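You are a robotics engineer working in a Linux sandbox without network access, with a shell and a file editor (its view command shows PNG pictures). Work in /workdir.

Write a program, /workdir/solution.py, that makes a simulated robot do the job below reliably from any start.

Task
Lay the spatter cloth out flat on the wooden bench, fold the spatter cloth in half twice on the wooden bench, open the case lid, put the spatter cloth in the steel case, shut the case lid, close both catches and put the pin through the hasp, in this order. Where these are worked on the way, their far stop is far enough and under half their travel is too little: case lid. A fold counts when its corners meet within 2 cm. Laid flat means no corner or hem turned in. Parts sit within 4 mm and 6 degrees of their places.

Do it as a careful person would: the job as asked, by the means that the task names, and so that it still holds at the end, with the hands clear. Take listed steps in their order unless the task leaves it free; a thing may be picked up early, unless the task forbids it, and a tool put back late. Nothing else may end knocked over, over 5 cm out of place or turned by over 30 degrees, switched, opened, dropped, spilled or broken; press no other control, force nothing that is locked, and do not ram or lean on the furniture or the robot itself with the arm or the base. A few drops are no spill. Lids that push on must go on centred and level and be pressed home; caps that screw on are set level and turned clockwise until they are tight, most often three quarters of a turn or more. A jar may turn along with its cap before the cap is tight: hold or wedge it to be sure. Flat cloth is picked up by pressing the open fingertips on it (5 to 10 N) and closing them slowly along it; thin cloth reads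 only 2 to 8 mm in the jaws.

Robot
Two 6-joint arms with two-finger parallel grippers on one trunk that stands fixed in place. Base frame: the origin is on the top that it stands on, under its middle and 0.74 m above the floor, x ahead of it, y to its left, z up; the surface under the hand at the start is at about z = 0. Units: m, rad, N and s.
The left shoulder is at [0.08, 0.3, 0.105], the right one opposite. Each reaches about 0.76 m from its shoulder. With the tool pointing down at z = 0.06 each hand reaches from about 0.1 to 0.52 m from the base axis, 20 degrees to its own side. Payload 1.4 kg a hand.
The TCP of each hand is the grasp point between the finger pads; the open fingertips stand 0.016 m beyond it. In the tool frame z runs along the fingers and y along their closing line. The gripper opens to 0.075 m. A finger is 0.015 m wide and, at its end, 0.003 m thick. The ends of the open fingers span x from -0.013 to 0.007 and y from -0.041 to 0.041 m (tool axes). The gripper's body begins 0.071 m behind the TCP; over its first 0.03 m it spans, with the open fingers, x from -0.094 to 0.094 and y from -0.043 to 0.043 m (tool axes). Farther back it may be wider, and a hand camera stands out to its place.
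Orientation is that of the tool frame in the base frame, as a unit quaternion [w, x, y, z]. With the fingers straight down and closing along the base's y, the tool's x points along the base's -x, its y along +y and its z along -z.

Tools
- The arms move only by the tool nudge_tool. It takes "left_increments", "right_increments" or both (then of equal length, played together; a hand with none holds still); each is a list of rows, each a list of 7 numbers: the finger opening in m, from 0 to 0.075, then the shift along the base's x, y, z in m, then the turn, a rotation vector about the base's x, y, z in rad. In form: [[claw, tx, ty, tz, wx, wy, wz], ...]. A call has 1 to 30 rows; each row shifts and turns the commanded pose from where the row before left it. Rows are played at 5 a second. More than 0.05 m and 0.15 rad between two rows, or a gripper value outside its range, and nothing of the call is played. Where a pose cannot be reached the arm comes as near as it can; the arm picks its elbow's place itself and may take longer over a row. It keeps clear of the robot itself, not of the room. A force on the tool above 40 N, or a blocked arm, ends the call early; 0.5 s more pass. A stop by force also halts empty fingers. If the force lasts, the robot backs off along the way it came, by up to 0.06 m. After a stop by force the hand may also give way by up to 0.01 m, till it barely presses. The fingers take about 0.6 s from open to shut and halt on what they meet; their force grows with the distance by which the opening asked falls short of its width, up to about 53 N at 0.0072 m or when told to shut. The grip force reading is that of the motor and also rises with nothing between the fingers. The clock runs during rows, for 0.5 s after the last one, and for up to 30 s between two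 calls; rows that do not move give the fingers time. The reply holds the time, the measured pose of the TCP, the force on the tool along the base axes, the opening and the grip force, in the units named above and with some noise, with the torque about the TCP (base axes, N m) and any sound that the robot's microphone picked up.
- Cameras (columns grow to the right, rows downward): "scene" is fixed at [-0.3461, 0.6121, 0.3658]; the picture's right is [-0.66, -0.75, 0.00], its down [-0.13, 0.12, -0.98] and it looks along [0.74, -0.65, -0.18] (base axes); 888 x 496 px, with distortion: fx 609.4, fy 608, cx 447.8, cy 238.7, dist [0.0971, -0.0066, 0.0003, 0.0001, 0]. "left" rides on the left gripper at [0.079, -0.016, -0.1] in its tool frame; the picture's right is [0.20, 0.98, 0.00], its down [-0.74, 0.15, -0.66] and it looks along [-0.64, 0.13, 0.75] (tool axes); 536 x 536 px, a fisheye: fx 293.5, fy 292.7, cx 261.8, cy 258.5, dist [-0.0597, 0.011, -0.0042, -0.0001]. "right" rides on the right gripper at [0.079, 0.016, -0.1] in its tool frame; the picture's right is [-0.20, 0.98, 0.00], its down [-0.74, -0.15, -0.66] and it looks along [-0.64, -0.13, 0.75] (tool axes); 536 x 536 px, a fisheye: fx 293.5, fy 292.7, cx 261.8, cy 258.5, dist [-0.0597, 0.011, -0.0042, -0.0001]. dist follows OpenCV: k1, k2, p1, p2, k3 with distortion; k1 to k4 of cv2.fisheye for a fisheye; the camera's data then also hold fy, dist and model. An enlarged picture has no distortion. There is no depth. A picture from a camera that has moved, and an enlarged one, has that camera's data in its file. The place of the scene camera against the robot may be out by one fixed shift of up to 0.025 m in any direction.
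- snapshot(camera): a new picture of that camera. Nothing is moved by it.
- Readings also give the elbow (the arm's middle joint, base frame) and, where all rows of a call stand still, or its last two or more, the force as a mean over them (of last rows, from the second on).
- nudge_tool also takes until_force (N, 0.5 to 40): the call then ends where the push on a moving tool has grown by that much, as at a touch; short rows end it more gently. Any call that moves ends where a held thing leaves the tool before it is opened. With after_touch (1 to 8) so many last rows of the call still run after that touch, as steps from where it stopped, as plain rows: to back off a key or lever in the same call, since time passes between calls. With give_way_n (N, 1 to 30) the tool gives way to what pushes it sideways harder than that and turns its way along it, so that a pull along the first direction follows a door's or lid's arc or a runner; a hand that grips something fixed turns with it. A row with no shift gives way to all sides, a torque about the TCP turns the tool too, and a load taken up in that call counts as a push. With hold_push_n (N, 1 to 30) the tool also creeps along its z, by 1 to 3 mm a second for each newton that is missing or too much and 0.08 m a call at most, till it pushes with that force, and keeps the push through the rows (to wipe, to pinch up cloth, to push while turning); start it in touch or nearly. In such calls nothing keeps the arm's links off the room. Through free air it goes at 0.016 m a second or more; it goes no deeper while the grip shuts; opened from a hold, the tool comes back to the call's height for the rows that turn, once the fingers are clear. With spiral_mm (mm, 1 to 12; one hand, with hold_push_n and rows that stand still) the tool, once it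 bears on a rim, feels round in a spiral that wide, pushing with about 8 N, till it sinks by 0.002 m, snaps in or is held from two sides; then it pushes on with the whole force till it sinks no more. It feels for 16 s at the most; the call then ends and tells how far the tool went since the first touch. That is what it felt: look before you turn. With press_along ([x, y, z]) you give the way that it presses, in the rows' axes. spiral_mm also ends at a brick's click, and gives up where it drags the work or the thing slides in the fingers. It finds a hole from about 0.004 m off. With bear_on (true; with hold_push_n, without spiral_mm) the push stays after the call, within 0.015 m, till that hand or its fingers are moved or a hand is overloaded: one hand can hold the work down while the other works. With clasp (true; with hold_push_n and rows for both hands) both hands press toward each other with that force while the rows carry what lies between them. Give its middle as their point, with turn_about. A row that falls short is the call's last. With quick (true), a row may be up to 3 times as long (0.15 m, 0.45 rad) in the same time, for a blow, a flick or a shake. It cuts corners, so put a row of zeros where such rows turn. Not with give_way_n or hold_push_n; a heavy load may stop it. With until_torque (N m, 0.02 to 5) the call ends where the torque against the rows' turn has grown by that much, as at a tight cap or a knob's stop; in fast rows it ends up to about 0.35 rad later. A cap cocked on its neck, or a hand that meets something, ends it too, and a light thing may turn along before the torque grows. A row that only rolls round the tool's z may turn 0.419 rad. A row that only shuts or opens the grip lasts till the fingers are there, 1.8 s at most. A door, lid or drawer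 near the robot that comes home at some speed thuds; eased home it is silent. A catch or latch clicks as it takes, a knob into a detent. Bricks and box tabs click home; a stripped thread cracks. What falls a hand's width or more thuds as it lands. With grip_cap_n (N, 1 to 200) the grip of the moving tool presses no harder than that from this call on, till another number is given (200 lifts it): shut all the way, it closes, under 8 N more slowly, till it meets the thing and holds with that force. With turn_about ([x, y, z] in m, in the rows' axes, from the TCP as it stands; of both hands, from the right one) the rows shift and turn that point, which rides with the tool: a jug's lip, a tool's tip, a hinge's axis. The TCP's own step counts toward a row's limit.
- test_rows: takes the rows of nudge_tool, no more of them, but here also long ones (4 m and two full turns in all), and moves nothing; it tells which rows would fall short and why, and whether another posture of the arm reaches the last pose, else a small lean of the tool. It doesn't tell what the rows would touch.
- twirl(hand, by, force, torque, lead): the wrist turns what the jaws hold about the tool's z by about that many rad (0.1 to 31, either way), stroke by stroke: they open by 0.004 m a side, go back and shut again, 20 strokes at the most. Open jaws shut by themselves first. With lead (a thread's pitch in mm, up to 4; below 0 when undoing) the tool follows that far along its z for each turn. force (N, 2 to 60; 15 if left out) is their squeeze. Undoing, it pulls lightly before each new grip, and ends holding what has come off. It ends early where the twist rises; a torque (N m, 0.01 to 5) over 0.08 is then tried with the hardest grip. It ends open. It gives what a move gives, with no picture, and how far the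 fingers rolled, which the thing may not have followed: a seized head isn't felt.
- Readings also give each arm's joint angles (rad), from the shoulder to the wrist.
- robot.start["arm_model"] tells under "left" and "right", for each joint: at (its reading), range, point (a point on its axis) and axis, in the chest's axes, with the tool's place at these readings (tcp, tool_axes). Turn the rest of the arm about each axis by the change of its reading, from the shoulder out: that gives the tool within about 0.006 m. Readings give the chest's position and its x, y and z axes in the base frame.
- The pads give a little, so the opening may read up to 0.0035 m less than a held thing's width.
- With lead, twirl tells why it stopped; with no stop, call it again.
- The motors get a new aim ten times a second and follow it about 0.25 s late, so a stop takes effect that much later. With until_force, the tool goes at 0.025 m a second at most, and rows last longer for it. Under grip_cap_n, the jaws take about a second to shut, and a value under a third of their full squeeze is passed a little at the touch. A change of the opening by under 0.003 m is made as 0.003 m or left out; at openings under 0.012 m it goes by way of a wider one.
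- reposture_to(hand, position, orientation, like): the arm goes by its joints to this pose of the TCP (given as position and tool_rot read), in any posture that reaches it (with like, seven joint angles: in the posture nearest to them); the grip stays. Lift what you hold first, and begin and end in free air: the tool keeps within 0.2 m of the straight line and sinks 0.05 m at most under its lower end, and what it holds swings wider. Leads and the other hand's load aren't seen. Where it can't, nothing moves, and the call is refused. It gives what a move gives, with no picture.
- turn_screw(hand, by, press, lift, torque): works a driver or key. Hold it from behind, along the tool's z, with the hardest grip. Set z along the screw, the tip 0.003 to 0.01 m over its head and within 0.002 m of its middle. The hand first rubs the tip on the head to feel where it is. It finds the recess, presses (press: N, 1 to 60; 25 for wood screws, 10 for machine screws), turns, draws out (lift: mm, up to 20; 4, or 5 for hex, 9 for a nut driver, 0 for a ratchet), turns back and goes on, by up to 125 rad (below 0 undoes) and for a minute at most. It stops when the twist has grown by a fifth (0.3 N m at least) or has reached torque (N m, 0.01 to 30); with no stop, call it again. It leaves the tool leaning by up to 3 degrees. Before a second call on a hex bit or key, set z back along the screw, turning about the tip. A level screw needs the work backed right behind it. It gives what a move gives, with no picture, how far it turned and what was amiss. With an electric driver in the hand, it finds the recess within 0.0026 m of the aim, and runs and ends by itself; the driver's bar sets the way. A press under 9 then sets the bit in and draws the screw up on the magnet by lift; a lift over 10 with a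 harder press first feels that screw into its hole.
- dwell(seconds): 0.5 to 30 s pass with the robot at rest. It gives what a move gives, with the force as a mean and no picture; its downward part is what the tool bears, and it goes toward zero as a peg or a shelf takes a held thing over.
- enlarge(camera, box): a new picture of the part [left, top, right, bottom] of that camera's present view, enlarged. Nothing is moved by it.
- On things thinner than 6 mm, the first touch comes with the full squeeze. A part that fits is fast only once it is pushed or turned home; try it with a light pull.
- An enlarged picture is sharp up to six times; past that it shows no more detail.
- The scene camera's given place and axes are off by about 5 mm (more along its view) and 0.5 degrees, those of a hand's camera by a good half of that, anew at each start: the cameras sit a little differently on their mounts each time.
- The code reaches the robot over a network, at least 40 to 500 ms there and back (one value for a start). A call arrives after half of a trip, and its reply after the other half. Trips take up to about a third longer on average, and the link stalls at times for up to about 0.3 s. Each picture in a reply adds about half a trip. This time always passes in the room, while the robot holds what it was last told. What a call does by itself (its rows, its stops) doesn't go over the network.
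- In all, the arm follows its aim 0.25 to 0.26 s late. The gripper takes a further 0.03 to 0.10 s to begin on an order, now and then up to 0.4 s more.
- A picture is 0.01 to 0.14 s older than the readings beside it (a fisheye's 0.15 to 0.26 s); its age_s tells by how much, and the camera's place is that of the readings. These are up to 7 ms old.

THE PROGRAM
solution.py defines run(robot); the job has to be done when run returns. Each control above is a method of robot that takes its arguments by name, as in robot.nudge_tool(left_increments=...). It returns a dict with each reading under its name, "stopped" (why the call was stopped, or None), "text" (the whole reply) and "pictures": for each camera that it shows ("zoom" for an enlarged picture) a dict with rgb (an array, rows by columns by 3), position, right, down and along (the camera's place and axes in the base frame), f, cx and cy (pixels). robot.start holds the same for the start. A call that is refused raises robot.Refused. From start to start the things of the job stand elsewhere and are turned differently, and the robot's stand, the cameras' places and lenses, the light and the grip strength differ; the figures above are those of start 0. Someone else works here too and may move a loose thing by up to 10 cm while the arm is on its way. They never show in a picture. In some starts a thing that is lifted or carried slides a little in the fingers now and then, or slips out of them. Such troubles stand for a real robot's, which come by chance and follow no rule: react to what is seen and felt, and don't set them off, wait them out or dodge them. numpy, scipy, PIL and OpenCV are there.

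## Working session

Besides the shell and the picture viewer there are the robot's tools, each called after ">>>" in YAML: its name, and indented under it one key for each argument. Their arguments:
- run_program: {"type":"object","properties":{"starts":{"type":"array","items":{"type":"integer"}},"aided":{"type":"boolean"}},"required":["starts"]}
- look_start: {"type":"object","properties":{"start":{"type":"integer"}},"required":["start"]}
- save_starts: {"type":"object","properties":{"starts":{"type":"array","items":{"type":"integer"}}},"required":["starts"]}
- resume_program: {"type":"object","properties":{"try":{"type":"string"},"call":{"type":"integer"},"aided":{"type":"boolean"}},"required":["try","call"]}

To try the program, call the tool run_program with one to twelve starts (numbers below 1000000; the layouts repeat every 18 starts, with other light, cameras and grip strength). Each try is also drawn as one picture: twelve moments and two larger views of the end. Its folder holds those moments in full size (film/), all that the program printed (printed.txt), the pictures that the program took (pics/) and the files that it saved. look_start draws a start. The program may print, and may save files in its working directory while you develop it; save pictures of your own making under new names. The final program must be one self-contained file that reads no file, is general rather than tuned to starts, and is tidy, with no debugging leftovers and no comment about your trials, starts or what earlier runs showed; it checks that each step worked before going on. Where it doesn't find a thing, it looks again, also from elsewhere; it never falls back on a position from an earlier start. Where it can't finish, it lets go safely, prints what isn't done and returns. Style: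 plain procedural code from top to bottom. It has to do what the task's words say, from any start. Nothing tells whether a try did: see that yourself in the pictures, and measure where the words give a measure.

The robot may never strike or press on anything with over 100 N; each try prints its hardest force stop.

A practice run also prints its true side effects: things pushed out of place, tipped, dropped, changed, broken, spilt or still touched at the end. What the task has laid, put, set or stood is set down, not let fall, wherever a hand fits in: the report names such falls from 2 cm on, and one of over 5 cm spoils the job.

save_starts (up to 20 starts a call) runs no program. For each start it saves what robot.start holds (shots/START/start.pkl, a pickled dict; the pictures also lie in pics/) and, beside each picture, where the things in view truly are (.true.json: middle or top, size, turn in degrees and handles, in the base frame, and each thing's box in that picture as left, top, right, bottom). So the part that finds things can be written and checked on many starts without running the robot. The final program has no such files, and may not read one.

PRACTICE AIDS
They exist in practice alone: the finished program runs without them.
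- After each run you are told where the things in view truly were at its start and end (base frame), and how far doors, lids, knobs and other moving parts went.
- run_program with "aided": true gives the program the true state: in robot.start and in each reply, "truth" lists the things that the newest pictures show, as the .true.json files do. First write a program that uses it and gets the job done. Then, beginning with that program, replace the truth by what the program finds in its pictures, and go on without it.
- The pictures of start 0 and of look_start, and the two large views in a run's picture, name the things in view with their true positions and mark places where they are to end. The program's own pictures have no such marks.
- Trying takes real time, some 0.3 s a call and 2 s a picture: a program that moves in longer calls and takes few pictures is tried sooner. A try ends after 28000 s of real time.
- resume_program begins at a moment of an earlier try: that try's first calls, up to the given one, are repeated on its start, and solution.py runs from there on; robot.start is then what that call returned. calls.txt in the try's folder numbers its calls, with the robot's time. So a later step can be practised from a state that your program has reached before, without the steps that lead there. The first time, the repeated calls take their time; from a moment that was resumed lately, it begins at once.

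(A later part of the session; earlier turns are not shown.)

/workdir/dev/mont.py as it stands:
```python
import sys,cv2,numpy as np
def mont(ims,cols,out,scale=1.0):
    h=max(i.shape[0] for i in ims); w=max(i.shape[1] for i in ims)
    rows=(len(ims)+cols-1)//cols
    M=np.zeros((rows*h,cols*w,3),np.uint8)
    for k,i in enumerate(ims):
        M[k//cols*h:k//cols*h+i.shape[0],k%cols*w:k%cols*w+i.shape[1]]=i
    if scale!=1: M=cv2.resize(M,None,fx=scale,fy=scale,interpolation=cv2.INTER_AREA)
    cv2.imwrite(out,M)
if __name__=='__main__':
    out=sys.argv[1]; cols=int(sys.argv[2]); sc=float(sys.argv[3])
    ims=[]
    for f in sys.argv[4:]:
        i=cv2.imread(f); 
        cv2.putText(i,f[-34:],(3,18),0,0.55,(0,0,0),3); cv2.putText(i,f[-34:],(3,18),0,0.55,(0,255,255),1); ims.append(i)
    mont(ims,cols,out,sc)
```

View /workdir/dev/a.png

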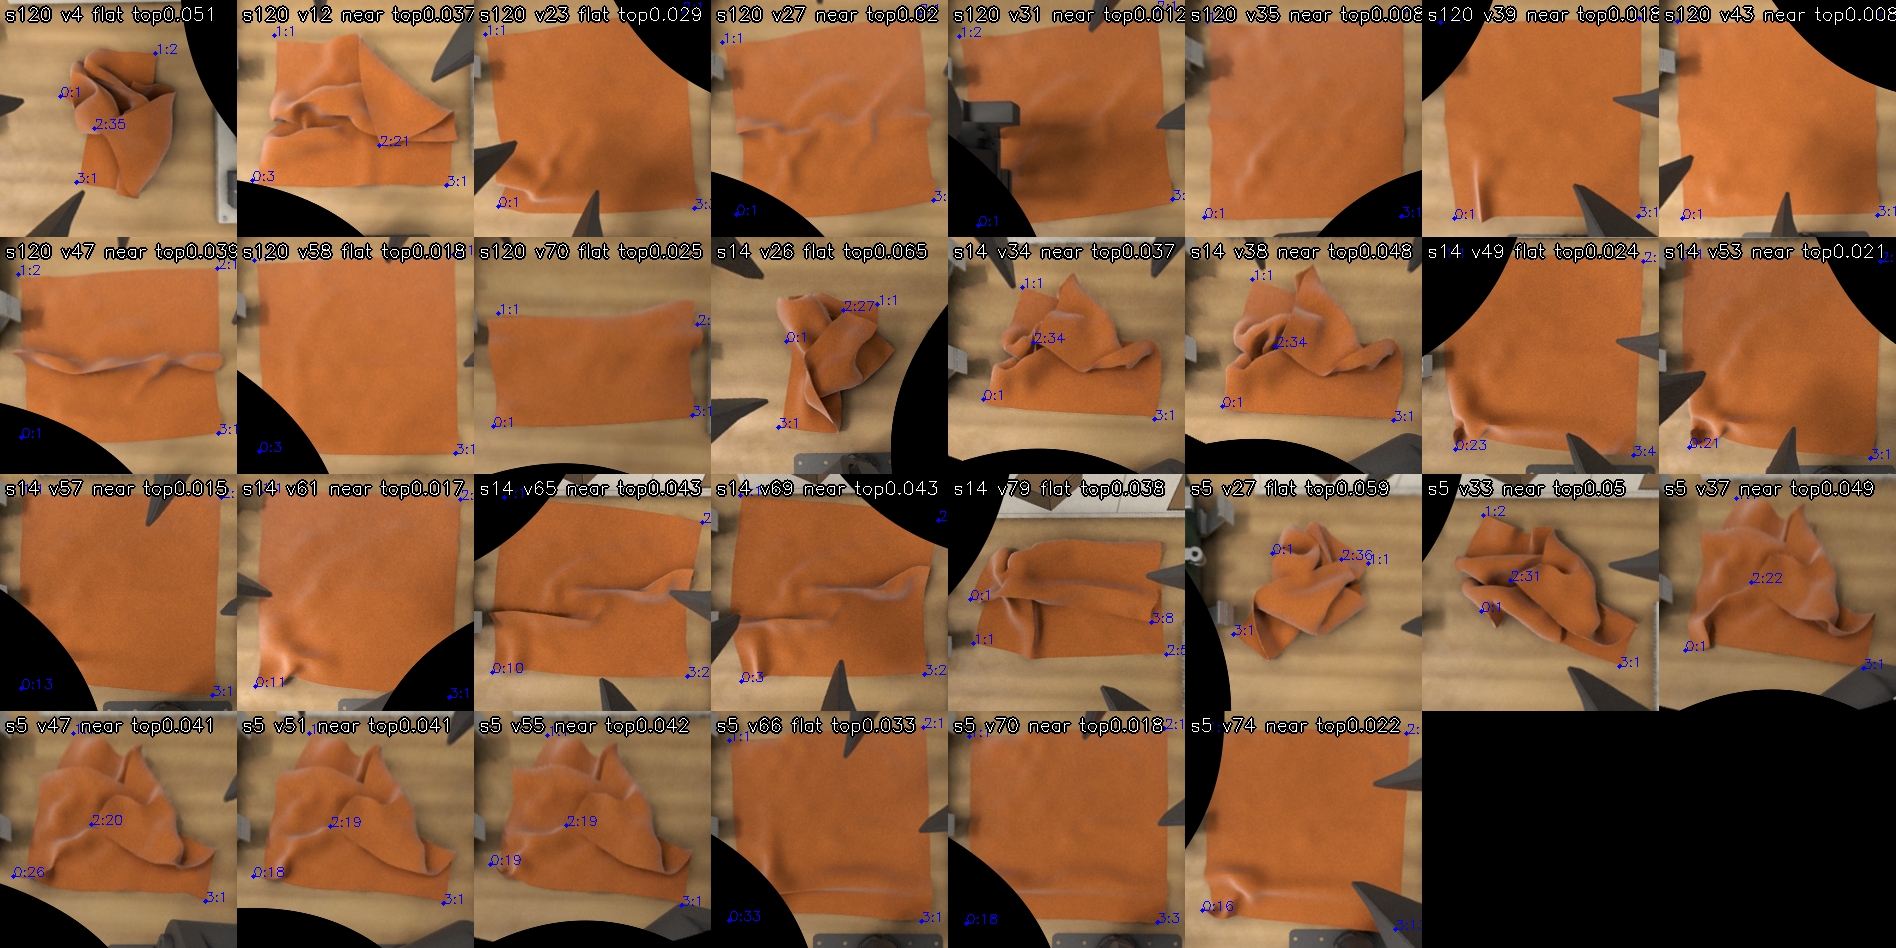

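```bash
cd /workdir; cat src/e_see.py
```

```text
# ---------------------------------------------------------------- seeing the cloth

CLOTH = 0.303  # its side
CELL = 0.001
MAP_X, MAP_Y = np.arange(-0.40, 0.25, CELL), np.arange(-0.70, 0.0, CELL)  # in the bench's frame


def tints(view):
    """How much redder than green, and how much greener than blue, each pixel is; and the same for the wood."""
    rgb = np.log(cv2.GaussianBlur(view["rgb"].astype(np.float32), (0, 0), 0.8) + 3)
    red, yellow = rgb[..., 0] - rgb[..., 1], rgb[..., 1] - rgb[..., 2]
    wood = (red > 0.08) & (red < 0.33) & (yellow > 0.2) & (yellow < 0.55)
    usual = (np.median(red[wood]), np.median(yellow[wood])) if wood.sum() > 3000 else (0.2, 0.35)
    return red - usual[0], yellow - usual[1]


def orangeness(view):
    """About 1 on the cloth and 0 on the wood."""
    red, yellow = tints(view)
    return np.where(red > yellow + 0.4, 0, (red - 0.4 * yellow) / 0.21)


def wooden(view):
    red, yellow = tints(view)
    return (abs(red) < 0.1) & (abs(yellow) < 0.17) & (orangeness(view) < 0.5)


def unhidden(view):
    """The pixels that are inside the lens's circle and not behind the fingers or an arm."""
    mask = np.zeros(view["rgb"].shape[:2], np.uint8)
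    cv2.circle(mask, (int(view["cx"]), int(view["cy"])), 272, 1, -1)
    mask[:3] = mask[:, :3] = mask[:, -3:] = mask[355:] = 0
    p, R = true_tool(view["hand"], view["q"], S.errors[view["hand"]])
    finger = np.array([[0.009, -0.002, 0.019], [0.009, 0.006, 0.019], [0.009, 0.03, -0.054], [0.009, 0.03, -0.07],
                       [-0.05, -0.002, -0.06], [-0.013, -0.002, 0.016]]) + [0, view["grip"] / 2, 0]
    for side in (1, -1):
        cv2.fillPoly(mask, [project(view, p + (finger * [1, side, 1]) @ R.T).round().astype(np.int32)], 0)
    small = rays(view, np.mgrid[0:mask.shape[0]:4, 0:mask.shape[1]:4][::-1].transpose(1, 2, 0) + 1.5)
    hidden = behind_arms(view["eye"], small.reshape(-1, 3), *view["arms"]).reshape(small.shape[:2])
    return mask * ~cv2.resize(hidden.astype(np.uint8), mask.shape[::-1], interpolation=cv2.INTER_NEAREST).astype(bool)


def map_points(z=0.001):
    return at_bench(MAP_X[:, None], MAP_Y, z)


def from_map(pixels, z=0.001):
    return at_bench(MAP_X[0] + CELL * pixels[..., 1], MAP_Y[0] + CELL * pixels[..., 0], z)


def cloth_map(views, z=0.001):
    """The bench cells that the cloth covers in every view that shows them."""
    points = map_points(z)
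    seen = [sample(view, unhidden(view), points) > 0.99 for view in views]
    orange = np.min([np.where(s, sample(view, orangeness(view), points), 9) for view, s in zip(views, seen)], 0)
    seen = np.any(seen, 0)
    mask = cv2.morphologyEx((seen & (orange > 0.5)).astype(np.uint8), cv2.MORPH_CLOSE, np.ones((5, 5)))
    parts = blobs(mask, 3000)
    return cv2.drawContours(0 * mask, [outline(parts[0])], -1, 1, -1) if parts else None


def corners_of(mask):
    """The sharp, square corners of an outline, each with its two straight edges and how far these run."""
    line = from_map(outline(mask).astype(float))
    run = np.r_[0, np.cumsum(size(np.diff(line[::5], axis=0)))]
    line = np.stack([np.interp(np.arange(0, run[-1], CELL), np.interp(np.arange(len(line)) / 5, np.arange(len(run)), run), c)
                     for c in line.T], -1)
    ahead, behind = unit(np.roll(line, -18, 0) - line), unit(np.roll(line, 18, 0) - line)
    sharp = np.where(np.cross(ahead, behind)[:, 2] > 0, (ahead * behind).sum(1), -1)
    found = []
    for k in np.nonzero((sharp > -0.55) & (sharp >= np.max([np.roll(sharp, s) for s in range(-14, 15)], 0)))[0]:
        edges = []
        for way in (1, -1):
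            side = line[(k + way * np.arange(4, 330)) % len(line)]
            for count in (22, 30, 45, 70, 100, 130, 160, 190, 210, 230, 250, 270, 290):
                middle = side[:count].mean(0)
                along = np.linalg.svd(side[:count] - middle, full_matrices=False)[2][0]
                bow = size(np.cross(side[:count] - middle, along)).max()
                if count > 22 and bow > 0.0015 + 0.015 * count * CELL:
                    break
                if count <= 45:
                    edge = dict(middle=middle, along=along * np.sign(along @ (middle - line[k])), bow=bow)
                edge["run"] = (count + 4) * CELL
            edges.append(edge)
        a, b = edges
        skew = np.arcsin(np.clip(a["along"] @ b["along"], -1, 1))
        if abs(skew) < 0.6:
            gone = np.linalg.lstsq(np.c_[a["along"], -b["along"]], b["middle"] - a["middle"], rcond=None)[0][0]
            point = a["middle"] + gone * a["along"]
            doubt = abs(skew) / 0.2 + size(line - point).min() / 0.004 + (a["bow"] + b["bow"]) / 0.004
            found.append(dict(point=point, edges=edges, inward=unit(a["along"] + b["along"]), doubt=doubt))
    return found


def roughness(view, points):
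    """How strongly the cloth's shading breaks at a grid of points 1 mm apart: hems and creases stand out."""
    shade = np.log(sample(view, view["rgb"].sum(-1, dtype=np.float32), points) + 10)
    return abs(cv2.GaussianBlur(shade, (0, 0), 1.2) - cv2.GaussianBlur(shade, (0, 0), 3))


def corners_in(view):
    """The corners that one view shows clear of anything that hides the cloth, with how rough each is."""
    mask, found = cloth_map([view]), []
    for corner in [] if mask is None else corners_of(mask):
        a, b = (edge["along"] for edge in corner["edges"])
        steps = np.arange(-0.006, 0.06, CELL)
        patch = corner["point"] + steps[:, None, None] * a + steps[:, None] * b
        seen = sample(view, unhidden(view), patch) > 0.99
        if seen[:25, :25].all():
            inner = roughness(view, patch[10:, 10:])[3:-10, 3:-10][seen[13:-10, 13:-10]]
            found.append(dict(corner, rough=np.percentile(inner, 97)))
    return found


def sure_corners(views):
    """The corners on which views from different sides agree, and which so lie on the bench; the surest first."""
    sightings = sorted((c for view in views for c in corners_in(view)), key=lambda c: c["doubt"])
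    sure = []
    while sightings:
        first = sightings[0]
        alike = [size(c["point"] - first["point"]) < 0.01 and c["inward"] @ first["inward"] > 0.9 for c in sightings]
        group = [c for c, same in zip(sightings, alike) if same]
        sightings = [c for c, same in zip(sightings, alike) if not same]
        if len(group) > 1:
            points, rough = np.array([c["point"] for c in group]), min(c["rough"] for c in group)
            doubt = np.mean([c["doubt"] for c in group]) + size(points.std(0)) / 0.003 + min(rough / 0.06, 1.5)
            sure.append(dict(first, point=points.mean(0), rough=rough, doubt=doubt))
    return sorted(sure, key=lambda c: c["doubt"])


def survey(middle):
    """Views of the cloth, sought first about `middle`, that show all its rim twice; and its outline."""
    park("left")
    views, spots = [], square(middle, 0.36)
    for _ in range(4):
        views.append(look_over("right", spots, views))
        mask = cloth_map(views)
        if mask is None:
            spots = square(middle, 0.5, 7)
            continue
        rim = outline(cv2.dilate(mask, np.ones((15, 15))))
        spots = from_map(rim[::len(rim) // 36])
        if (np.sum([shows("right", view["q"], spots)[0] for view in views], 0) >= 2).all():
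            break
    if mask is None:
        raise Failed("the cloth was not found")
    return views, mask


def rim_of(mask):
    return from_map(outline(mask).astype(float))


def middle_of(mask):
    return from_map(np.argwhere(mask).mean(0)[::-1], 0)


def corner_near(view, point, inward, reach=0.03):
    """The square corner that a view shows about a point, as (place, inward), or None."""
    steps, fits = np.arange(-reach, reach + 0.02, CELL), []
    orange, clear = np.clip(orangeness(view), 0, 1), unhidden(view)
    for angle in np.arange(-0.3, 0.31, 0.05):
        a, b = level(heading(inward) + angle - np.pi / 4), level(heading(inward) + angle + np.pi / 4)
        patch = point + steps[:, None, None] * a + steps[:, None] * b
        seen = (sample(view, clear, patch) > 0.99) & (size(patch - point - 0.01 * inward) < reach + 0.008)
        votes = (2 * sample(view, orange, patch) - 1) * seen
        within = votes[::-1, ::-1].cumsum(0).cumsum(1)[::-1, ::-1]
        i, j = np.unravel_index(np.argmax(within), within.shape)
        wrong = np.maximum(votes, 0).sum() - within[i, j]
        edges = min(seen[max(i - 3, 0), j:j + 25].sum(), seen[i:i + 25, max(j - 3, 0)].sum())
        if min(i, j) > 2 and edges > 8 and within[i, j] > 120 and wrong < 0.15 * within[i, j]:
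            fits.append((wrong, patch[i, j] - CELL / 2 * (a + b), unit(a + b)))
    note("corner_near", *((min(f[0] for f in fits), min(fits, key=lambda fit: fit[0])[1] - point) if fits else ()))  # dev
    return min(fits, key=lambda fit: fit[0])[1:] if fits else None


def into_cloth(corners):
    """The way into the cloth from the hem between a left and a right corner."""
    return np.cross(UP, unit(corners["right"] - corners["left"]) * [1, 1, 0])


def end_in(views, corners, reach=0.04):
    """Fit a square end as broad as these corners are apart to the bare wood that the views show round it.

    Returns its corners, and how far inside it the wood reaches on average."""
    middle, breadth = (corners["left"] + corners["right"]) / 2, size(corners["right"] - corners["left"])
    ahead, aside = np.arange(-reach, reach + 0.02, CELL), np.arange(-breadth / 2 - reach, breadth / 2 + reach, CELL)
    layers = [(view, wooden(view) * clear, (orangeness(view) > 0.5) * clear) for view in views for clear in [unhidden(view)]]
    count, fits = int(breadth / CELL), []
    for angle in np.arange(-0.25, 0.251, 0.01):
        way = level(heading(into_cloth(corners)) + angle)
        patch = middle + ahead[:, None, None] * way + aside[:, None] * np.cross(way, UP)
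        wood = np.max([sample(view, bare, patch) for view, bare, _ in layers], 0)
        cloth = np.max([sample(view, orange, patch) for view, _, orange in layers], 0) * (1 - wood)
        wood_in, cloth_in = (cells[::-1].cumsum(0)[::-1].cumsum(1) for cells in (wood, cloth))
        wood_in, cloth_in = (cells[:, count:] - cells[:, :-count] for cells in (wood_in, cloth_in))
        cost = 2 * wood_in + cloth.sum() - cloth_in
        i, j = np.unravel_index(np.argmin(cost), cost.shape)
        ends = {"left": patch[i, j] - CELL / 2 * way, "right": patch[i, j + count] - CELL / 2 * way}
        fits.append((cost[i, j], ends, wood_in[i, j] / count * CELL if cloth_in[i, j] > 8 * count else 1))
    return min(fits, key=lambda fit: fit[0])[1:]


def bundle(mask):
    """The least rectangle round an outline: its corners from the near left one counterclockwise, and its sides."""
    box = from_map(cv2.boxPoints(cv2.minAreaRect(outline(mask))))
    box = box[np.argsort((heading(box - box.mean(0)) - S.bench[2] - np.pi / 2) % (2 * np.pi))]
    return box, size(box[[1, 3]] - box[0])


def outer_corners(mask):
    """The points of an outline that reach farthest toward the corners of its rectangle, in the same order."""
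    rim, (box, _) = rim_of(mask), bundle(mask)
    sides = unit(box - np.roll(box, 1, 0))
    return rim[np.argmax(rim @ (sides - np.roll(sides, -1, 0)).T, 0)] * [1, 1, 0]


def spread_of(mask):
    """The share of the whole cloth's area that an outline covers."""
    return mask.sum() * (CELL / CLOTH) ** 2


def turn_between(before, after):
    """By how much an outline has turned counterclockwise since an earlier one."""
    angles, reaches = np.radians(np.arange(0, 360, 5)), []
    for mask in (before, after):
        rim = rim_of(mask) - middle_of(mask)
        reaches.append([(size(rim) * (abs(wrap(heading(rim) - angle)) < 0.07)).max() for angle in angles])
    steps = np.arange(-4, 28)
    return angles[1] * steps[np.argmax([np.corrcoef(np.roll(reaches[0], k), reaches[1])[0, 1] for k in steps])]
```

```bash
cd /workdir; awk '/ridge1/{c++} c==1' runs/042_start120/log.txt | head -48 | cut -c1-215 | sed -E 's/^\[[0-9]+ t=([0-9]+)[^]]*\] +/\1:/; s/ M \[[^]]*\]//' | grep -v "view"; cat dev/v28.py; cat dev/al2.py
```

```text
538:ridge1 0.1023 [-0.0196,0.9551,-0.2955] [0.0061,-0.2955,-0.9553] [0.0205,-0.9985,0.05] [0.001,-0.05,-0.9988] {'left': array([0., 0.]), 'right': array([0., 0.]), 'strip': array([0., 0.])}
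544:raise_middle/hover/travel r 25 tip [-0.123,-0.4557,0.0627] F [0.7,0.9,1.2] w 0.0549 0 
549:raise_middle/hover/travel l 21 tip [-0.1304,-0.1946,0.0637] F [0.1,0.3,0.4] w 0.0549 0.1 
549:hems left [149.0667,147.2727] true [-155.0,-145.0,148.0,150.0] 0.0549
549:hems right [158.4615,144.6875] true [-156.0,-146.0,147.0,149.0] 0.0549
550:raise_middle/pinch/bear_down l 3 tip [-0.1326,-0.1977,0.0066] F [1.1,-2.6,0.3] w 0.0549 0.1 
550:raise_middle/pinch/bear_down r 3 tip [-0.1245,-0.4564,0.0118] F [-1.0,0.2,0.2] w 0.0549 0.1 
551:raise_middle/pinch/bear_down/settle l 1 tip [-0.1336,-0.1956,0.0057] F [1.8,-3.3,0.7] w 0.0549 0.2 
551:raise_middle/pinch/bear_down/settle r 1 tip [-0.1227,-0.4568,0.0097] F [-0.2,-0.1,0.3] w 0.0549 0.1 
552:raise_middle/pinch/bear_down/settle l 1 tip [-0.1331,-0.1954,0.0071] F [1.0,-0.6,-0.1] w 0.0549 0.2 
552:raise_middle/pinch/bear_down/settle l 1 tip [-0.1326,-0.1941,0.007] F [0.6,-1.3,0.2] w 0.0549 0.1 
553:raise_middle/pinch/bear_down/settle l 1 tip [-0.1331,-0.1929,0.0069] F [0.3,-0.8,0.2] w 0.0549 0.1 
554:raise_middle/pinch/bear_down/shift l 1 tip [-0.132,-0.1952,0.0052] F [1.3,-3.2,2.2] w 0.0549 0 
554:raise_middle/pinch/bear_down/shift r 1 tip [-0.1244,-0.456,-0.0025] F [-0.8,0.1,2.7] w 0.0549 0 
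556:fold_first/raise_middle/pinch/bear_down l 5 tip [-0.1313,-0.1952,0.0047] F [-0.3,1.4,4.4] w 0.0549 0 
556:fold_first/raise_middle/pinch/bear_down r 5 tip [-0.124,-0.4565,-0.003] F [-1.6,1.7,11.0] w 0.0549 0 
562:fold_first/fold_first/raise_middle/pinch l 14 tip [-0.1254,-0.2071,0.0026] F [0.2,0.6,10.6] w 0.0022 55.9 
562:fold_first/fold_first/raise_middle/pinch r 14 tip [-0.1178,-0.4632,-0.0034] F [-2.6,1.4,10.7] w 0.0025 56.2 
563:raise_middle/pinch/ease/shift l 1 tip [-0.13,-0.2003,0.0034] F [-1.7,4.0,1.9] w 0.0022 55.6 
563:raise_middle/pinch/ease/shift r 1 tip [-0.1314,-0.4554,0.0042] F [1.5,1.7,0.3] w 0.0025 56 
564:raise_middle/pinch/ease/settle l 1 tip [-0.1268,-0.2034,0.0059] F [-2.1,2.9,-0.4] w 0.0022 55.8 
564:raise_middle/pinch/ease/settle r 1 tip [-0.1158,-0.4617,0.0173] F [-1.3,-0.1,-0.6] w 0.0025 56.1 
565:raise_middle/pinch/ease/settle l 1 tip [-0.1262,-0.2056,0.014] F [-1.6,3.9,-1.0] w 0.0022 56 
565:pinched left 0.0022
565:pinched right 0.0025
565:carry left room 0.455 clear 0.02876 jump 0.03433 z [0.06,-0.39,-0.92] y [1.0,0.05,0.04]
565:carry right room 0.216 clear 0.04312 jump 0.03833 z [0.09,-0.11,-0.99] y [-1.0,-0.03,-0.09]
567:raise_middle/draw/carry l 5 tip [-0.1311,-0.196,0.0591] F [-0.6,-0.2,-0.6] w 0.0022 56.3 
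567:raise_middle/draw/carry r 5 tip [-0.1219,-0.4559,0.0653] F [0.2,-0.2,-1.1] w 0.0025 56 
567:fold_first/raise_middle/draw/settle l 1 tip [-0.1307,-0.1945,0.067] F [-0.8,-1.2,-0.7] w 0.0022 56.5 
567:fold_first/raise_middle/draw/settle r 1 tip [-0.1242,-0.4563,0.0695] F [0.5,0.1,-0.6] w 0.0025 55.7 
568:fold_first/raise_middle/draw/settle l 1 tip [-0.131,-0.1939,0.0707] F [1.5,-3.2,0.4] w 0.0022 56.4 
568:hems left [105.3,108.7917] true [-107.0,-79.0,76.0,104.0] 0.0022
568:MISS1 left 0.4917 214.1
568:hems right [85.2778,74.4] true [-107.0,-79.0,76.0,104.0] 0.0025
568:MISS1 right -2.878 159.7
568:carry left room 0.428 clear 0.01571 jump 0.02055 z [0.08,-0.37,-0.93] y [1.0,0.05,0.07]
568:carry right room 0.247 clear 0.04988 jump 0.03025 z [0.08,-0.11,-0.99] y [-1.0,-0.04,-0.07]
571:fold_first/drop_ridge/carry l 7 tip [-0.0861,-0.1948,0.0358] F [-3.0,3.0,-2.0] w 0.0022 56 
571:fold_first/drop_ridge/carry r 7 tip [-0.0707,-0.4559,0.0282] F [-0.1,0.0,0.5] w 0.0025 56.7 
exec(open('/workdir/dev/al2.py').read()); use('b_calib','c_move','d_hold','e_see')
# v28 cols WHERE run:start ... like v27, tolerant
cols=int(sys.argv[1]); W=int(1900/cols); ims=[]
for a in sys.argv[3:]:
    run,s=map(int,a.split(':')); V=load(run,s); k=0
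    for i,v in enumerate(V):
        if set(sys.argv[2].split(','))&set(v['where']+[v.get('tag')]) and not set(os.environ.get('NOT','-').split(','))&set(v['where']+[v.get('hand') or 'scene']):
            k+=1
            if not int(os.environ.get('FROM',0))<k<=int(os.environ.get('N',99)): continue
            im=bgr(v); t=v['truth'].get('spatter cloth'); C=np.array(t['own_corners'])
            if v.get('hand'):
                dots(im,v,at_bench(*(C-S.case0).T),(255,0,0),2); im=im[0:400,70:470] if v.get('model')=='fisheye' else im
            else:
                X=(np.array(t['centre'])-v['position'])@np.array([v['right'],v['down'],v['along']]).T; u=(X[:2]/X[2]*v['f']+[v['cx'],v['cy']]).astype(int); h=int(os.environ.get('H',110))
                im=im[max(u[1]-h-10,0):u[1]+h-10,max(u[0]-h,0):u[0]+h]
            im=cv2.resize(im,(W,W),interpolation=cv2.INTER_CUBIC); cv2.putText(im,f"s{s} {i} {(v.get('hand') or '')[:1]} {v['where'][-1][:6]} {1000*v.get('grip',0):.1f}",(3,20),0,.55,(0,255,255),2); ims.append(im)
    ims+=[np.zeros((W,W,3),np.uint8)]*(-len(ims)%cols)
mont(ims,cols,'/workdir/dev/a.png',1.0)
import sys,glob,json,os,pickle,time
sys.path.insert(0,'/workdir/dev')
from mont import mont
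def use(*names):
    for f in names: exec(compile(open(f'/workdir/src/{f}.py').read(),f'/workdir/src/{f}.py','exec'),globals())
    if 'c_move' in names: globals().update(in_room=at_bench,in_case=in_bench)
def note(*a): pass
use('a_geom')
np.set_printoptions(suppress=True,precision=4,linewidth=170)
def oldshots(d):
    out=[]; last=None
    for e in pickle.load(open(d+'/log.pkl','rb')):
        if 'left_position' in e: last=e
        if 'rgb' in e and e['cam'] in SIDE:
            c=dict(e['pictures'][e['cam']]); c.update(rgb=e['rgb'],hand=e['cam'],q=read_joints(last,e['cam']),grip=last[e['cam']+'_grip_width'],tag=e['tag'],truth=e.get('truth')); out.append(c)
    return out
def startpkl(s): return pickle.load(open(f'/workdir/shots/{s}/start.pkl','rb'))
CS=[(.37,.095),(.32,.095),(.32,.095),(.37,.045),(.42,.095),(.32,.095),(.42,.095),(.42,.045),(.32,.145),(.37,.095),(.42,.095),(.32,.095),(.42,.045),(.37,.145),(.32,.095),(.32,.095),(.32,.145),(.32,.195)]
def load(run,s=None):
    d=glob.glob(f'/workdir/runs/{run:03d}_*' if s is None else f'/workdir/runs/{run:03d}_start{s}')[0]
    L=pickle.load(open(d+'/log.pkl','rb'))
    for v in L['views']: v['rgb']=cv2.imdecode(v['png'],-1)
    vars(S).update(L['state']); S.bench=L['state'].get('bench',S.case); S.case0=L.get("case0") if L.get("case0") is not None else np.array([*CS[int(d.split("start")[1])%18],0]); S.random=np.random.default_rng(0)
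    return L['views']
def bgr(v,label=''):
    im=v['rgb'][...,::-1].copy()
    if label: cv2.putText(im,str(label),(3,20),0,0.6,(0,0,0),4); cv2.putText(im,str(label),(3,20),0,0.6,(0,255,255),1)
    return im
def dots(im,v,P,col=(255,0,255),r=2):
    for u in project(v,np.reshape(P,(-1,3))):
        if np.isfinite(u).all() and abs(u).max()<5000: cv2.circle(im,tuple(u.round().astype(int)),r,col,-1)
    return im
def to_map(P):
    l=in_case(P); return np.stack([(l[...,1]-MAP_Y[0])/CELL,(l[...,0]-MAP_X[0])/CELL],-1)
def topview(v,mask=None,corners=(),label='',s=None,box=(-.26,.16,-.56,-.12)):
    im=sample(v,v['rgb'],map_points())[...,::-1].astype(np.uint8).copy()
    if mask is not None: cv2.drawContours(im,[outline(mask)],-1,(255,255,255),1)
    a=((np.array(box[:2])-MAP_X[0])/CELL).round().astype(int); b=((np.array(box[2:])-MAP_Y[0])/CELL).round().astype(int)
    im=im[a[0]:a[1],b[0]:b[1]][::-1,::-1].copy()
    px=lambda P:tuple((np.array([b[1]-1,a[1]-1])-to_map(P)).round().astype(int))
    for c in corners:
        for e in c['edges']: cv2.line(im,px(c['point']),px(c['point']+e['along']*e['run']),(0,255,0),1)
        cv2.putText(im,f"{c['doubt']:.1f}",px(c['point']-c['inward']*0.02),0,0.5,(0,0,0),2)
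    t=v['truth'].get('spatter cloth')
    if t and s is not None:
        for k,c in enumerate(np.array(t['own_corners'])-[*CS[s%18],0]):
            p=px(in_room(*c)); cv2.circle(im,p,2,(255,0,0),-1); cv2.putText(im,str(k),p,0,0.5,(255,0,0),2)
        label=f"{label} {t['lies_open']} {t['top_z']}"
    cv2.putText(im,str(label),(5,20),0,0.6,(0,0,0),4); cv2.putText(im,str(label),(5,20),0,0.6,(255,255,255),1)
    return im
```

```bash
cd /workdir; cat src/c_move.py
```

```text
# ---------------------------------------------------------------- keeping clear

# The case's frame has x along the hinge and y from the catches to the hinge. The bench's frame is the case's as it
# is first found. In it, these bound the free bench:
LEAFLET_X, TRAY_X, TRAY_Y, FIXTURE_Y = 0.12, -0.025, -0.507, 0.2
PILE = 0.09  # what lies loose on the bench is no higher


def from_frame(frame, x, y, z):
    return np.stack(np.broadcast_arrays(x, y, z), -1) @ turn(2, frame[2]).T + [frame[0], frame[1], 0]


def to_frame(frame, points):
    return (np.asarray(points, float) - [frame[0], frame[1], 0]) @ turn(2, frame[2])


def at_case(x, y, z=0.0):
    return from_frame(S.case, x, y, z)


def at_bench(x, y, z=0.0):
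    return from_frame(S.bench, x, y, z)


def in_bench(points):
    return to_frame(S.bench, points)


def body(hand, q, grip, errors=None):
    """Centres and radii of spheres that cover the arm. The fingers come first and the upper arm last."""
    errors = S.errors[hand] if errors is None else errors
    half = grip / 2
    finger = ((0.002, 0.002, 0.012, 0.004), (-0.002, 0.003, 0, 0.008), (-0.008, 0.004, -0.015, 0.012),
              (-0.012, 0.007, -0.035, 0.016), (-0.006, 0.012, -0.058, 0.015), (-0.04, 0.008, -0.052, 0.02),
              (-0.08, 0.012, -0.06, 0.014))
    gripper = [[x, side * (half + y), z, r] for x, y, z, r in finger for side in (1, -1)]
    gripper += [[x, y, -0.083, 0.017] for x in (-0.078, -0.044, -0.012) for y in (-0.03, 0.03)]
    gripper += [[-0.07, 0, -0.105, 0.03], [-0.044, 0, -0.115, 0.034], [-0.044, 0, -0.15, 0.034],
                [0.03, -0.008 * SIDE[hand], -0.11, 0.01], [0.085, -0.016 * SIDE[hand], -0.104, 0.02]]
    parts = ([[0, 0, z, 0.038] for z in (0, 0.07, 0.14, 0.2)],
             [[0, 0, 0, 0.05]] + [[-0.06, 0, z, 0.035] for z in (0.05, 0.11, 0.17)],
             [[-0.07, 0, 0, 0.044], [-0.03, 0, -0.04, 0.035], [0, 0, -0.074, 0.045]], gripper)
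    centres = [origin[..., None, :] + np.array(part)[:, :3] @ np.swapaxes(R, -1, -2)
               for (origin, R), part in zip(links(hand, q + errors[:6]), parts)]
    radii = np.concatenate([np.array(part)[:, 3] for part in parts[::-1]])
    return np.concatenate(centres[::-1], -2) + errors[6:9], radii


def box_distance(points, low, high):
    gap = np.maximum(np.array(low) - points, points - np.array(high))
    return size(np.maximum(gap, 0)) + np.minimum(gap.max(-1), 0)


def own_clearance(hand, q, grip, other):
    """How far the arm keeps from the robot itself, beyond the room that the robot insists on."""
    centres, radii = body(hand, q, grip, np.zeros(9))
    own = size(centres[..., :-4, None, :] - centres[..., None, -4:-1, :]).min(-1) - radii[-1] - 0.012
    own[..., -4:] = 1
    centres, radii = centres[..., :-4, :], radii[:-4]
    gaps = [own, size(centres[..., :2]) - np.where(centres[..., 2] < 0.12, 0.062, 0.04)]
    gaps += [box_distance(centres, [0.025, y - 0.1, -1], [0.095, y + 0.1, 0.07]) - 0.017 for y in (-0.3, 0.3)]
    if other is not False:
        other = joints(OTHER[hand]) if other is True else other
        theirs, their_radii = body(OTHER[hand], other, S.grip[OTHER[hand]], np.zeros(9))
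        squares = (centres ** 2).sum(-1)[..., None] + (theirs ** 2).sum(-1)[..., None, :]
        apart = np.sqrt(abs(squares - 2 * centres @ np.swapaxes(theirs, -1, -2)))
        gaps.append((apart - their_radii).min(-1) - 0.015)
    return (np.min(gaps, 0) - radii).min(-1)


def case_boxes():
    """The ring, the catches, and the shut case with its handle or the walls and lid of the open one."""
    boxes = [([-0.14, -0.087], [-0.106, -0.063, 0.056]), ([-0.088, -0.14], [0.088, -0.106, 0.06])]
    boxes += [([x - 0.018, -0.168], [x + 0.018, -0.106, 0.042]) for x in (-0.07, 0.07)]
    if not S.lid_open:
        return boxes + [([-0.112, -0.115], [0.112, 0.12, 0.056]), ([-0.052, -0.072], [0.052, -0.058, 0.088])]
    boxes += [([x - 0.003, -0.115], [x + 0.003, 0.115, 0.05]) for x in (-0.109, 0.109)]
    boxes += [([-0.112, y], [0.112, 0.19, z]) for y, z in ((0.106, 0.09), (0.115, 0.16), (0.13, 0.29))]
    return boxes + [([-0.112, -0.115], [0.112, -0.106, 0.05])]


def clearance(hand, q, grip=OPEN, floor=0.0, case=True, other=True):
    """The arm's least distance from the room. The bench counts as `floor` high, and not for the fingers at 0."""
    centres, radii = body(hand, q, grip)
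    local, radii = in_bench(centres[..., :-4, :]), radii[:-4]
    bench = local[..., 2] - floor
    if floor == 0:
        bench[..., :8] = 1
    boxes = [([-1, -2], [TRAY_X, TRAY_Y, 0.012]), ([-1, -2], [TRAY_X, TRAY_Y - 0.02, 0.045]), ([-1, FIXTURE_Y], [1, 2, 0.075])]
    gaps = [bench, 0.866 * (LEAFLET_X - local[..., 0]) + 0.5 * local[..., 2]]
    gaps += [box_distance(local, [*low, -1], high) for low, high in boxes]
    if case:
        local = to_frame(S.case, centres[..., :-4, :])
        gaps += [box_distance(local, [*low, -1], high) for low, high in case_boxes()]
    return np.nan_to_num(np.minimum((np.min(gaps, 0) - radii).min(-1), own_clearance(hand, q, grip, other)), nan=-1.0)


# ---------------------------------------------------------------- moving

def joints(hand):
    return read_joints(S.reply, hand)


def tip_pose(hand):
    p, R = true_tool(hand, joints(hand), S.errors[hand])
    return p + R @ TIP, R


def joints_at(hand, tip, R):
    return readings_for(hand, tip - R @ TIP, R)


def width(hand):
    return S.reply[hand + "_grip_width"]


def angle_between(A, B):
    return np.arccos(np.clip(((A * B).sum((-1, -2)) - 1) / 2, -1, 1))


def hand_axes(yaw, lean=0.0):
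    """Fingers down and closing across the heading `yaw`, their tips leaning forward along it."""
    return turn(2, yaw) @ turn(1, -np.asarray(lean)) @ DOWN


def play(rows, **options):
    """Send rows to the hands. Returns why they were stopped, if they were."""
    for first in range(0, max(map(len, rows.values())), 30):
        part = {hand: np.array(r[first:first + 30], float) for hand, r in rows.items()}
        S.reply = S.robot.nudge_tool(**{hand + "_increments": r.tolist() for hand, r in part.items()}, **options)
        S.grip.update({hand: r[-1, 0] for hand, r in part.items()})
        if S.reply["stopped"]:
            return S.reply["stopped"]
    return None


def follow(paths, step=0.035, grip=None, **options):
    """Run the hands together along finely spaced paths of joint readings, at most `step` a row."""
    poses = {hand: forward(hand, path) for hand, path in paths.items()}
    if any(np.isnan(p).any() for p, _ in poses.values()):
        raise Failed("a place is out of reach")
    effort = np.max([np.maximum(size(np.diff(p, axis=0)) / step, angle_between(R[1:], R[:-1]) / 0.135)
                     for p, R in poses.values()], 0)
    effort = np.r_[0, np.cumsum(effort + 1e-6)]
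    marks = np.linspace(0, effort[-1], int(effort[-1]) + 2)
    rows = {}
    for hand, path in paths.items():
        p, R = forward(hand, np.stack([np.interp(marks, effort, joint) for joint in np.transpose(path)], -1))
        turns = Rotation.from_matrix(R[1:] @ R[:-1].transpose(0, 2, 1)).as_rotvec()
        rows[hand] = np.c_[np.full(len(turns), S.grip[hand] if grip is None else grip), np.diff(p, axis=0), turns]
    return play(rows, **options)


def through(waypoints, pieces=12):
    """A finely spaced path through joint waypoints."""
    return np.concatenate([np.linspace(a, b, pieces, axis=-2) for a, b in zip(waypoints, waypoints[1:])], -2)


def line(hand, tip, R=None):
    """The joint path on which the fingertips go straight to a place."""
    start, R0 = tip_pose(hand)
    share = np.linspace(0, 1, 25)[:, None]
    turning = np.zeros(3) if R is None else Rotation.from_matrix(R @ R0.T).as_rotvec()
    return joints_at(hand, start + share * (tip - start), spin(share * turning) @ R0)


def go(hand, tip, R=None, **options):
    return follow({hand: line(hand, tip, R)}, **options)


def shift(hands, by, step=0.03, **options):
    """Move the hands by a vector without turning them."""
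    count = int(size(np.array(by, float)) / step) + 1
    return play({hand: [[S.grip[hand], *np.divide(by, count), 0, 0, 0]] * count for hand in hands}, **options)


def settle(aims, within=0.0012):
    """Take out what the soft joints leave between the fingertips and their aims."""
    for gain in (1, 0.8, 0.6, 0.5):
        misses = {hand: aim - tip_pose(hand)[0] for hand, aim in aims.items()}
        rows = {hand: [[S.grip[hand], *miss * min(gain, 0.03 / size(miss)), 0, 0, 0]]
                for hand, miss in misses.items() if size(miss) > within}
        if not rows or play(rows):
            return


def fingers(hands, openings, **options):
    return play({hand: [[opening, 0, 0, 0, 0, 0, 0] for opening in openings] for hand in hands}, **options)


def travel(hand, goal, grip=None, floor=PILE):
    """Take the arm through free air to the joint readings `goal`, round what is in the way."""
    start = joints(hand)
    spread = np.linspace(0, 0.7, 240)[:, None] * [1, 1, 1, 1, 0.5, 0.3]
    vias = np.clip((start + goal) / 2 + spread * S.random.normal(size=spread.shape), JOINT_LOW + 0.06, JOINT_HIGH - 0.06)
    paths = through([start + 0 * vias, vias, goal + 0 * vias], 9)
    tight = np.maximum(0.03 - clearance(hand, paths, floor=floor), 0) + 0.3 * np.maximum(0.05 - joint_room(paths), 0)
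    via = vias[np.argmin(size(vias - start) + size(vias - goal) + 1000 * (tight ** 2).sum(1) + 10 * tight.sum(1))]
    if follow({hand: through([start, via, goal], 20)}, step=0.045, grip=grip):
        raise Failed(f"the {hand} arm met something on its way")
    return size(forward(hand, joints(hand))[0] - forward(hand, goal)[0]) < 0.03


def park(hand):
    """Fold the arm back over its own base, turned aside as far as it must be to keep off the open lid."""
    q = np.array([[post * SIDE[hand], -0.5, 1.95, 1.2, 0, 0] for post in (0.1, 0.4, 0.7, 1.0, 1.3)])
    travel(hand, q[np.argmax(np.minimum(clearance(hand, q, other=False), 0.03))], grip=OPEN)


# ---------------------------------------------------------------- looking

def arms_in_sight(hand, q):
    """The spheres that can hide something from this hand's camera: its own arm above the wrist, and the other arm."""
    (own, own_radii), (theirs, their_radii) = body(hand, q, OPEN), body(OTHER[hand], joints(OTHER[hand]), OPEN)
    fixed = np.r_[theirs, [arm_base(h) - 0.05 * UP for h in SIDE]]
    fixed = np.broadcast_to(fixed, own.shape[:-2] + fixed.shape)
    return np.concatenate([own[..., -8:, :], fixed], -2), np.r_[own_radii[-8:], their_radii, 0.05, 0.05] + 0.008


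def white_balance(picture):
    """The colour gains that make the gripper's body, at the foot of its camera's picture, a neutral grey."""
    grey = picture["rgb"][455:530, 225:305].mean((0, 1))
    return grey[1] / grey


def look(hand, box=None):
    """A picture from a hand's camera, in true colours and with the camera's true place."""
    if box is None:
        view = S.robot.snapshot(camera=hand)["pictures"][hand]
    else:
        view = S.robot.enlarge(camera=hand, box=[int(b) for b in box])["pictures"]["zoom"]
    view = dict(view, hand=hand, q=joints(hand), grip=width(hand), arms=arms_in_sight(hand, joints(hand)))
    view["eye"], view["axes"] = true_camera(hand, view["q"], S.errors[hand])
    view["rgb"] = np.clip(view["rgb"] * S.balance[hand] + 0.5, 0, 255).astype(np.uint8)
    keep_view(view)  # dev
    return view


def viewpoints(hand, target, near, far, count=6000, slants=(0, 1)):
    """Reachable joint readings from which the camera sees the target above the fingers."""
    slant, bearing, roll, distance = S.random.uniform([slants[0], 0, 0, near], [slants[1], 7, 7, far], (count, 4)).T
    camera = turn(2, bearing) @ turn(1, np.pi - slant) @ turn(2, roll)
    eye = target - camera[..., 2] * distance[:, None]
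    eye0, axes0 = true_camera(hand, joints(hand), S.errors[hand])
    p0, R0 = true_tool(hand, joints(hand), S.errors[hand])
    R = camera @ turn(0, -0.48) @ axes0.T @ R0
    q = readings_for(hand, eye + R @ (R0.T @ (p0 - eye0)), R)
    good = joint_room(q) > 0.1
    good[good] = clearance(hand, q[good], floor=PILE) > 0.025
    return q[good]


def behind_arms(eye, directions, centres, radii):
    centres = centres - eye[..., None, :]
    grazing = np.sqrt(np.maximum((centres ** 2).sum(-1) - radii ** 2, 0))
    return (directions @ np.swapaxes(centres, -1, -2) > grazing[..., None, :]).any(-1)


def shows(hand, q, spots):
    """Which spots the camera has in clear sight at joint readings q, and the way from it to each."""
    eye, axes = true_camera(hand, q, S.errors[hand])
    lens = S.robot.start["pictures"][hand]
    ways = spots - eye[..., None, :]
    u, v = np.moveaxis(to_pixels(lens, ways @ axes) - [lens["cx"], lens["cy"]], -1, 0)
    clear = (np.hypot(u, v) < 245) & (v < 0.6 * np.maximum(0, abs(u) - 100) - 55)
    return clear & ~behind_arms(eye, unit(ways), *arms_in_sight(hand, q)), ways


def look_over(hand, spots, views=(), distance=0.35, from_side=False):
    """Take the picture that adds most to what the views so far show of these spots."""
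    spots = np.reshape(spots, (-1, 3))
    q = viewpoints(hand, spots.mean(0), 0.6 * distance, 1.5 * distance, 8000, (1.2, 1.7) if from_side else (0, 1))
    if len(q) == 0:
        raise Failed("there is no view of a place")
    clear, ways = shows(hand, q, spots)
    worth = clear * abs(from_side - unit(ways)[..., 2] ** 2) * np.minimum(distance / size(ways), 1)
    for view in views:
        seen, old_ways = shows(view["hand"], view["q"], spots)
        worth *= np.where(seen, 0.4 * np.minimum(size(unit(ways) - unit(old_ways)) / 0.45, 1), 1)
    travel(hand, q[np.argmax(worth.sum(1) / (1 + 0.04 * size(q - joints(hand))))], grip=OPEN)
    return look(hand)


def square(middle, side, count=5):
    """A level grid of spots about a point."""
    steps = np.linspace(-side / 2, side / 2, count)
    return middle + np.array([[x, y, 0] for x in steps for y in steps])


def rough_case(view):
    """The place (x, y, yaw) of the shut case, if this view shows most of it."""
    mask = case_mask(view)
    if mask is None:
        return None
    points = on_plane(view, outline(mask), CASE_TOP)[:, :2]
    middle, sides, angle = cv2.minAreaRect(points.astype(np.float32) * 1000)
    if min(sides) < 150 or max(sides) > 330:
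        return None
    yaws = np.radians(angle) + np.arange(4) * np.pi / 2
    lid = np.stack(np.meshgrid(np.linspace(-0.05, 0.05, 20), np.linspace(-0.09, -0.04, 20), [0.075]), -1)[:, :, 0]
    dark = view["rgb"][..., 1] < 0.6 * np.median(view["rgb"][mask][:, 1])
    handle = [sample(view, dark, lid @ turn(2, yaw).T + np.r_[middle, 0] / 1000).mean() + np.cos(yaw) for yaw in yaws]
    return np.r_[np.array(middle) / 1000, (yaws[np.argmax(handle)] + np.pi) % (2 * np.pi) - np.pi]


def find_case():
    """Find the case, and from views all round it what the readings of each arm are out by."""
    rest = {hand: joints(hand) for hand in SIDE}
    for hand in SIDE:
        shift([hand], [-0.08, 0, 0.02])
        park(hand)
    for hand, y in (("left", 0.1), ("right", -0.1), ("left", 0.3), ("right", -0.3)):
        case = rough_case(look_over(hand, square([0.35, y, 0], 0.3)))
        if case is not None:
            break
        park(hand)
    else:
        raise Failed("the case was not found")
    S.case, S.bench, views = case, case, []
    for _ in range(2):
        for hand in ("left", "right"):
            park(OTHER[hand])
            q = viewpoints(hand, at_case(0, 0, CASE_TOP), 0.2, 0.45, 12000)
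            chosen = [q[0]]
            while len(chosen) < 10:
                chosen.append(q[np.argmax(size((q[:, None] - chosen) * [2, 1.5, 1.5, 1.5, 1, 0.7]).min(1))])
            while chosen:
                travel(hand, chosen.pop(np.argmin(size(chosen - joints(hand)))))
                views.append(look(hand))
        S.case, S.errors, left_over = fit_errors(views, S.case, rest)
        note("case", S.case, "left over", np.percentile(left_over, [50, 80, 100]) * 293, len(left_over))  # dev
        if np.percentile(left_over, 80) < 0.008:
            S.bench = S.case
            return
    raise Failed("the views of the case do not agree")


def locate_case(hand):
    """Look where the case now stands. True if its outline is that of the shut case."""
    park(OTHER[hand])
    views, rim = [], at_case(*np.meshgrid(*[np.linspace(-CASE_HALF, CASE_HALF, 3)] * 2), CASE_TOP / 2)
    for count in range(1, 5):
        views.append(look_over(hand, rim, views, 0.3))
        lines = [(view["eye"], case_outline(view) @ view["axes"].T) for view in views]
        if count == 1 or sum(len(line) for _, line in lines) < 120:
            continue
        case = S.case
        for scale in (0.04, 0.01, 0.003):
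            fit = least_squares(outline_misses, case, x_scale=[0.02, 0.02, 0.05], loss="cauchy", f_scale=scale, args=(lines,))
            case = fit.x
        note("locate", case - S.case, np.percentile(abs(fit.fun), [50, 70, 90]), len(fit.fun), D.truth["steel case"]["centre"], D.truth["steel case"]["yaw"])  # dev
        if np.percentile(abs(fit.fun), 70) < 0.008:
            S.case = case
            return True
    return False


def begin(robot):
    S.robot, S.reply = robot, robot.start
    S.grip = {hand: OPEN for hand in SIDE}
    S.errors = {hand: 0 * ERROR_SPREAD for hand in SIDE}
    S.balance = {hand: white_balance(robot.start["pictures"][hand]) for hand in SIDE}
    S.random = np.random.default_rng(0)
    S.case = S.bench = np.array([0.36, 0.1, 0.0])
    S.lid_open, S.held, S.pin = False, {}, None
```

```bash
cd /workdir; NOT=left python3 dev/v28.py 7 pinch,hems1 42:120 42:115 42:6 42:16 >/dev/null; python3 - <<'E'
import cv2
im=cv2.imread('/workdir/dev/a.png'); print(im.shape)
E
```

```text
(2981, 1897, 3)
```

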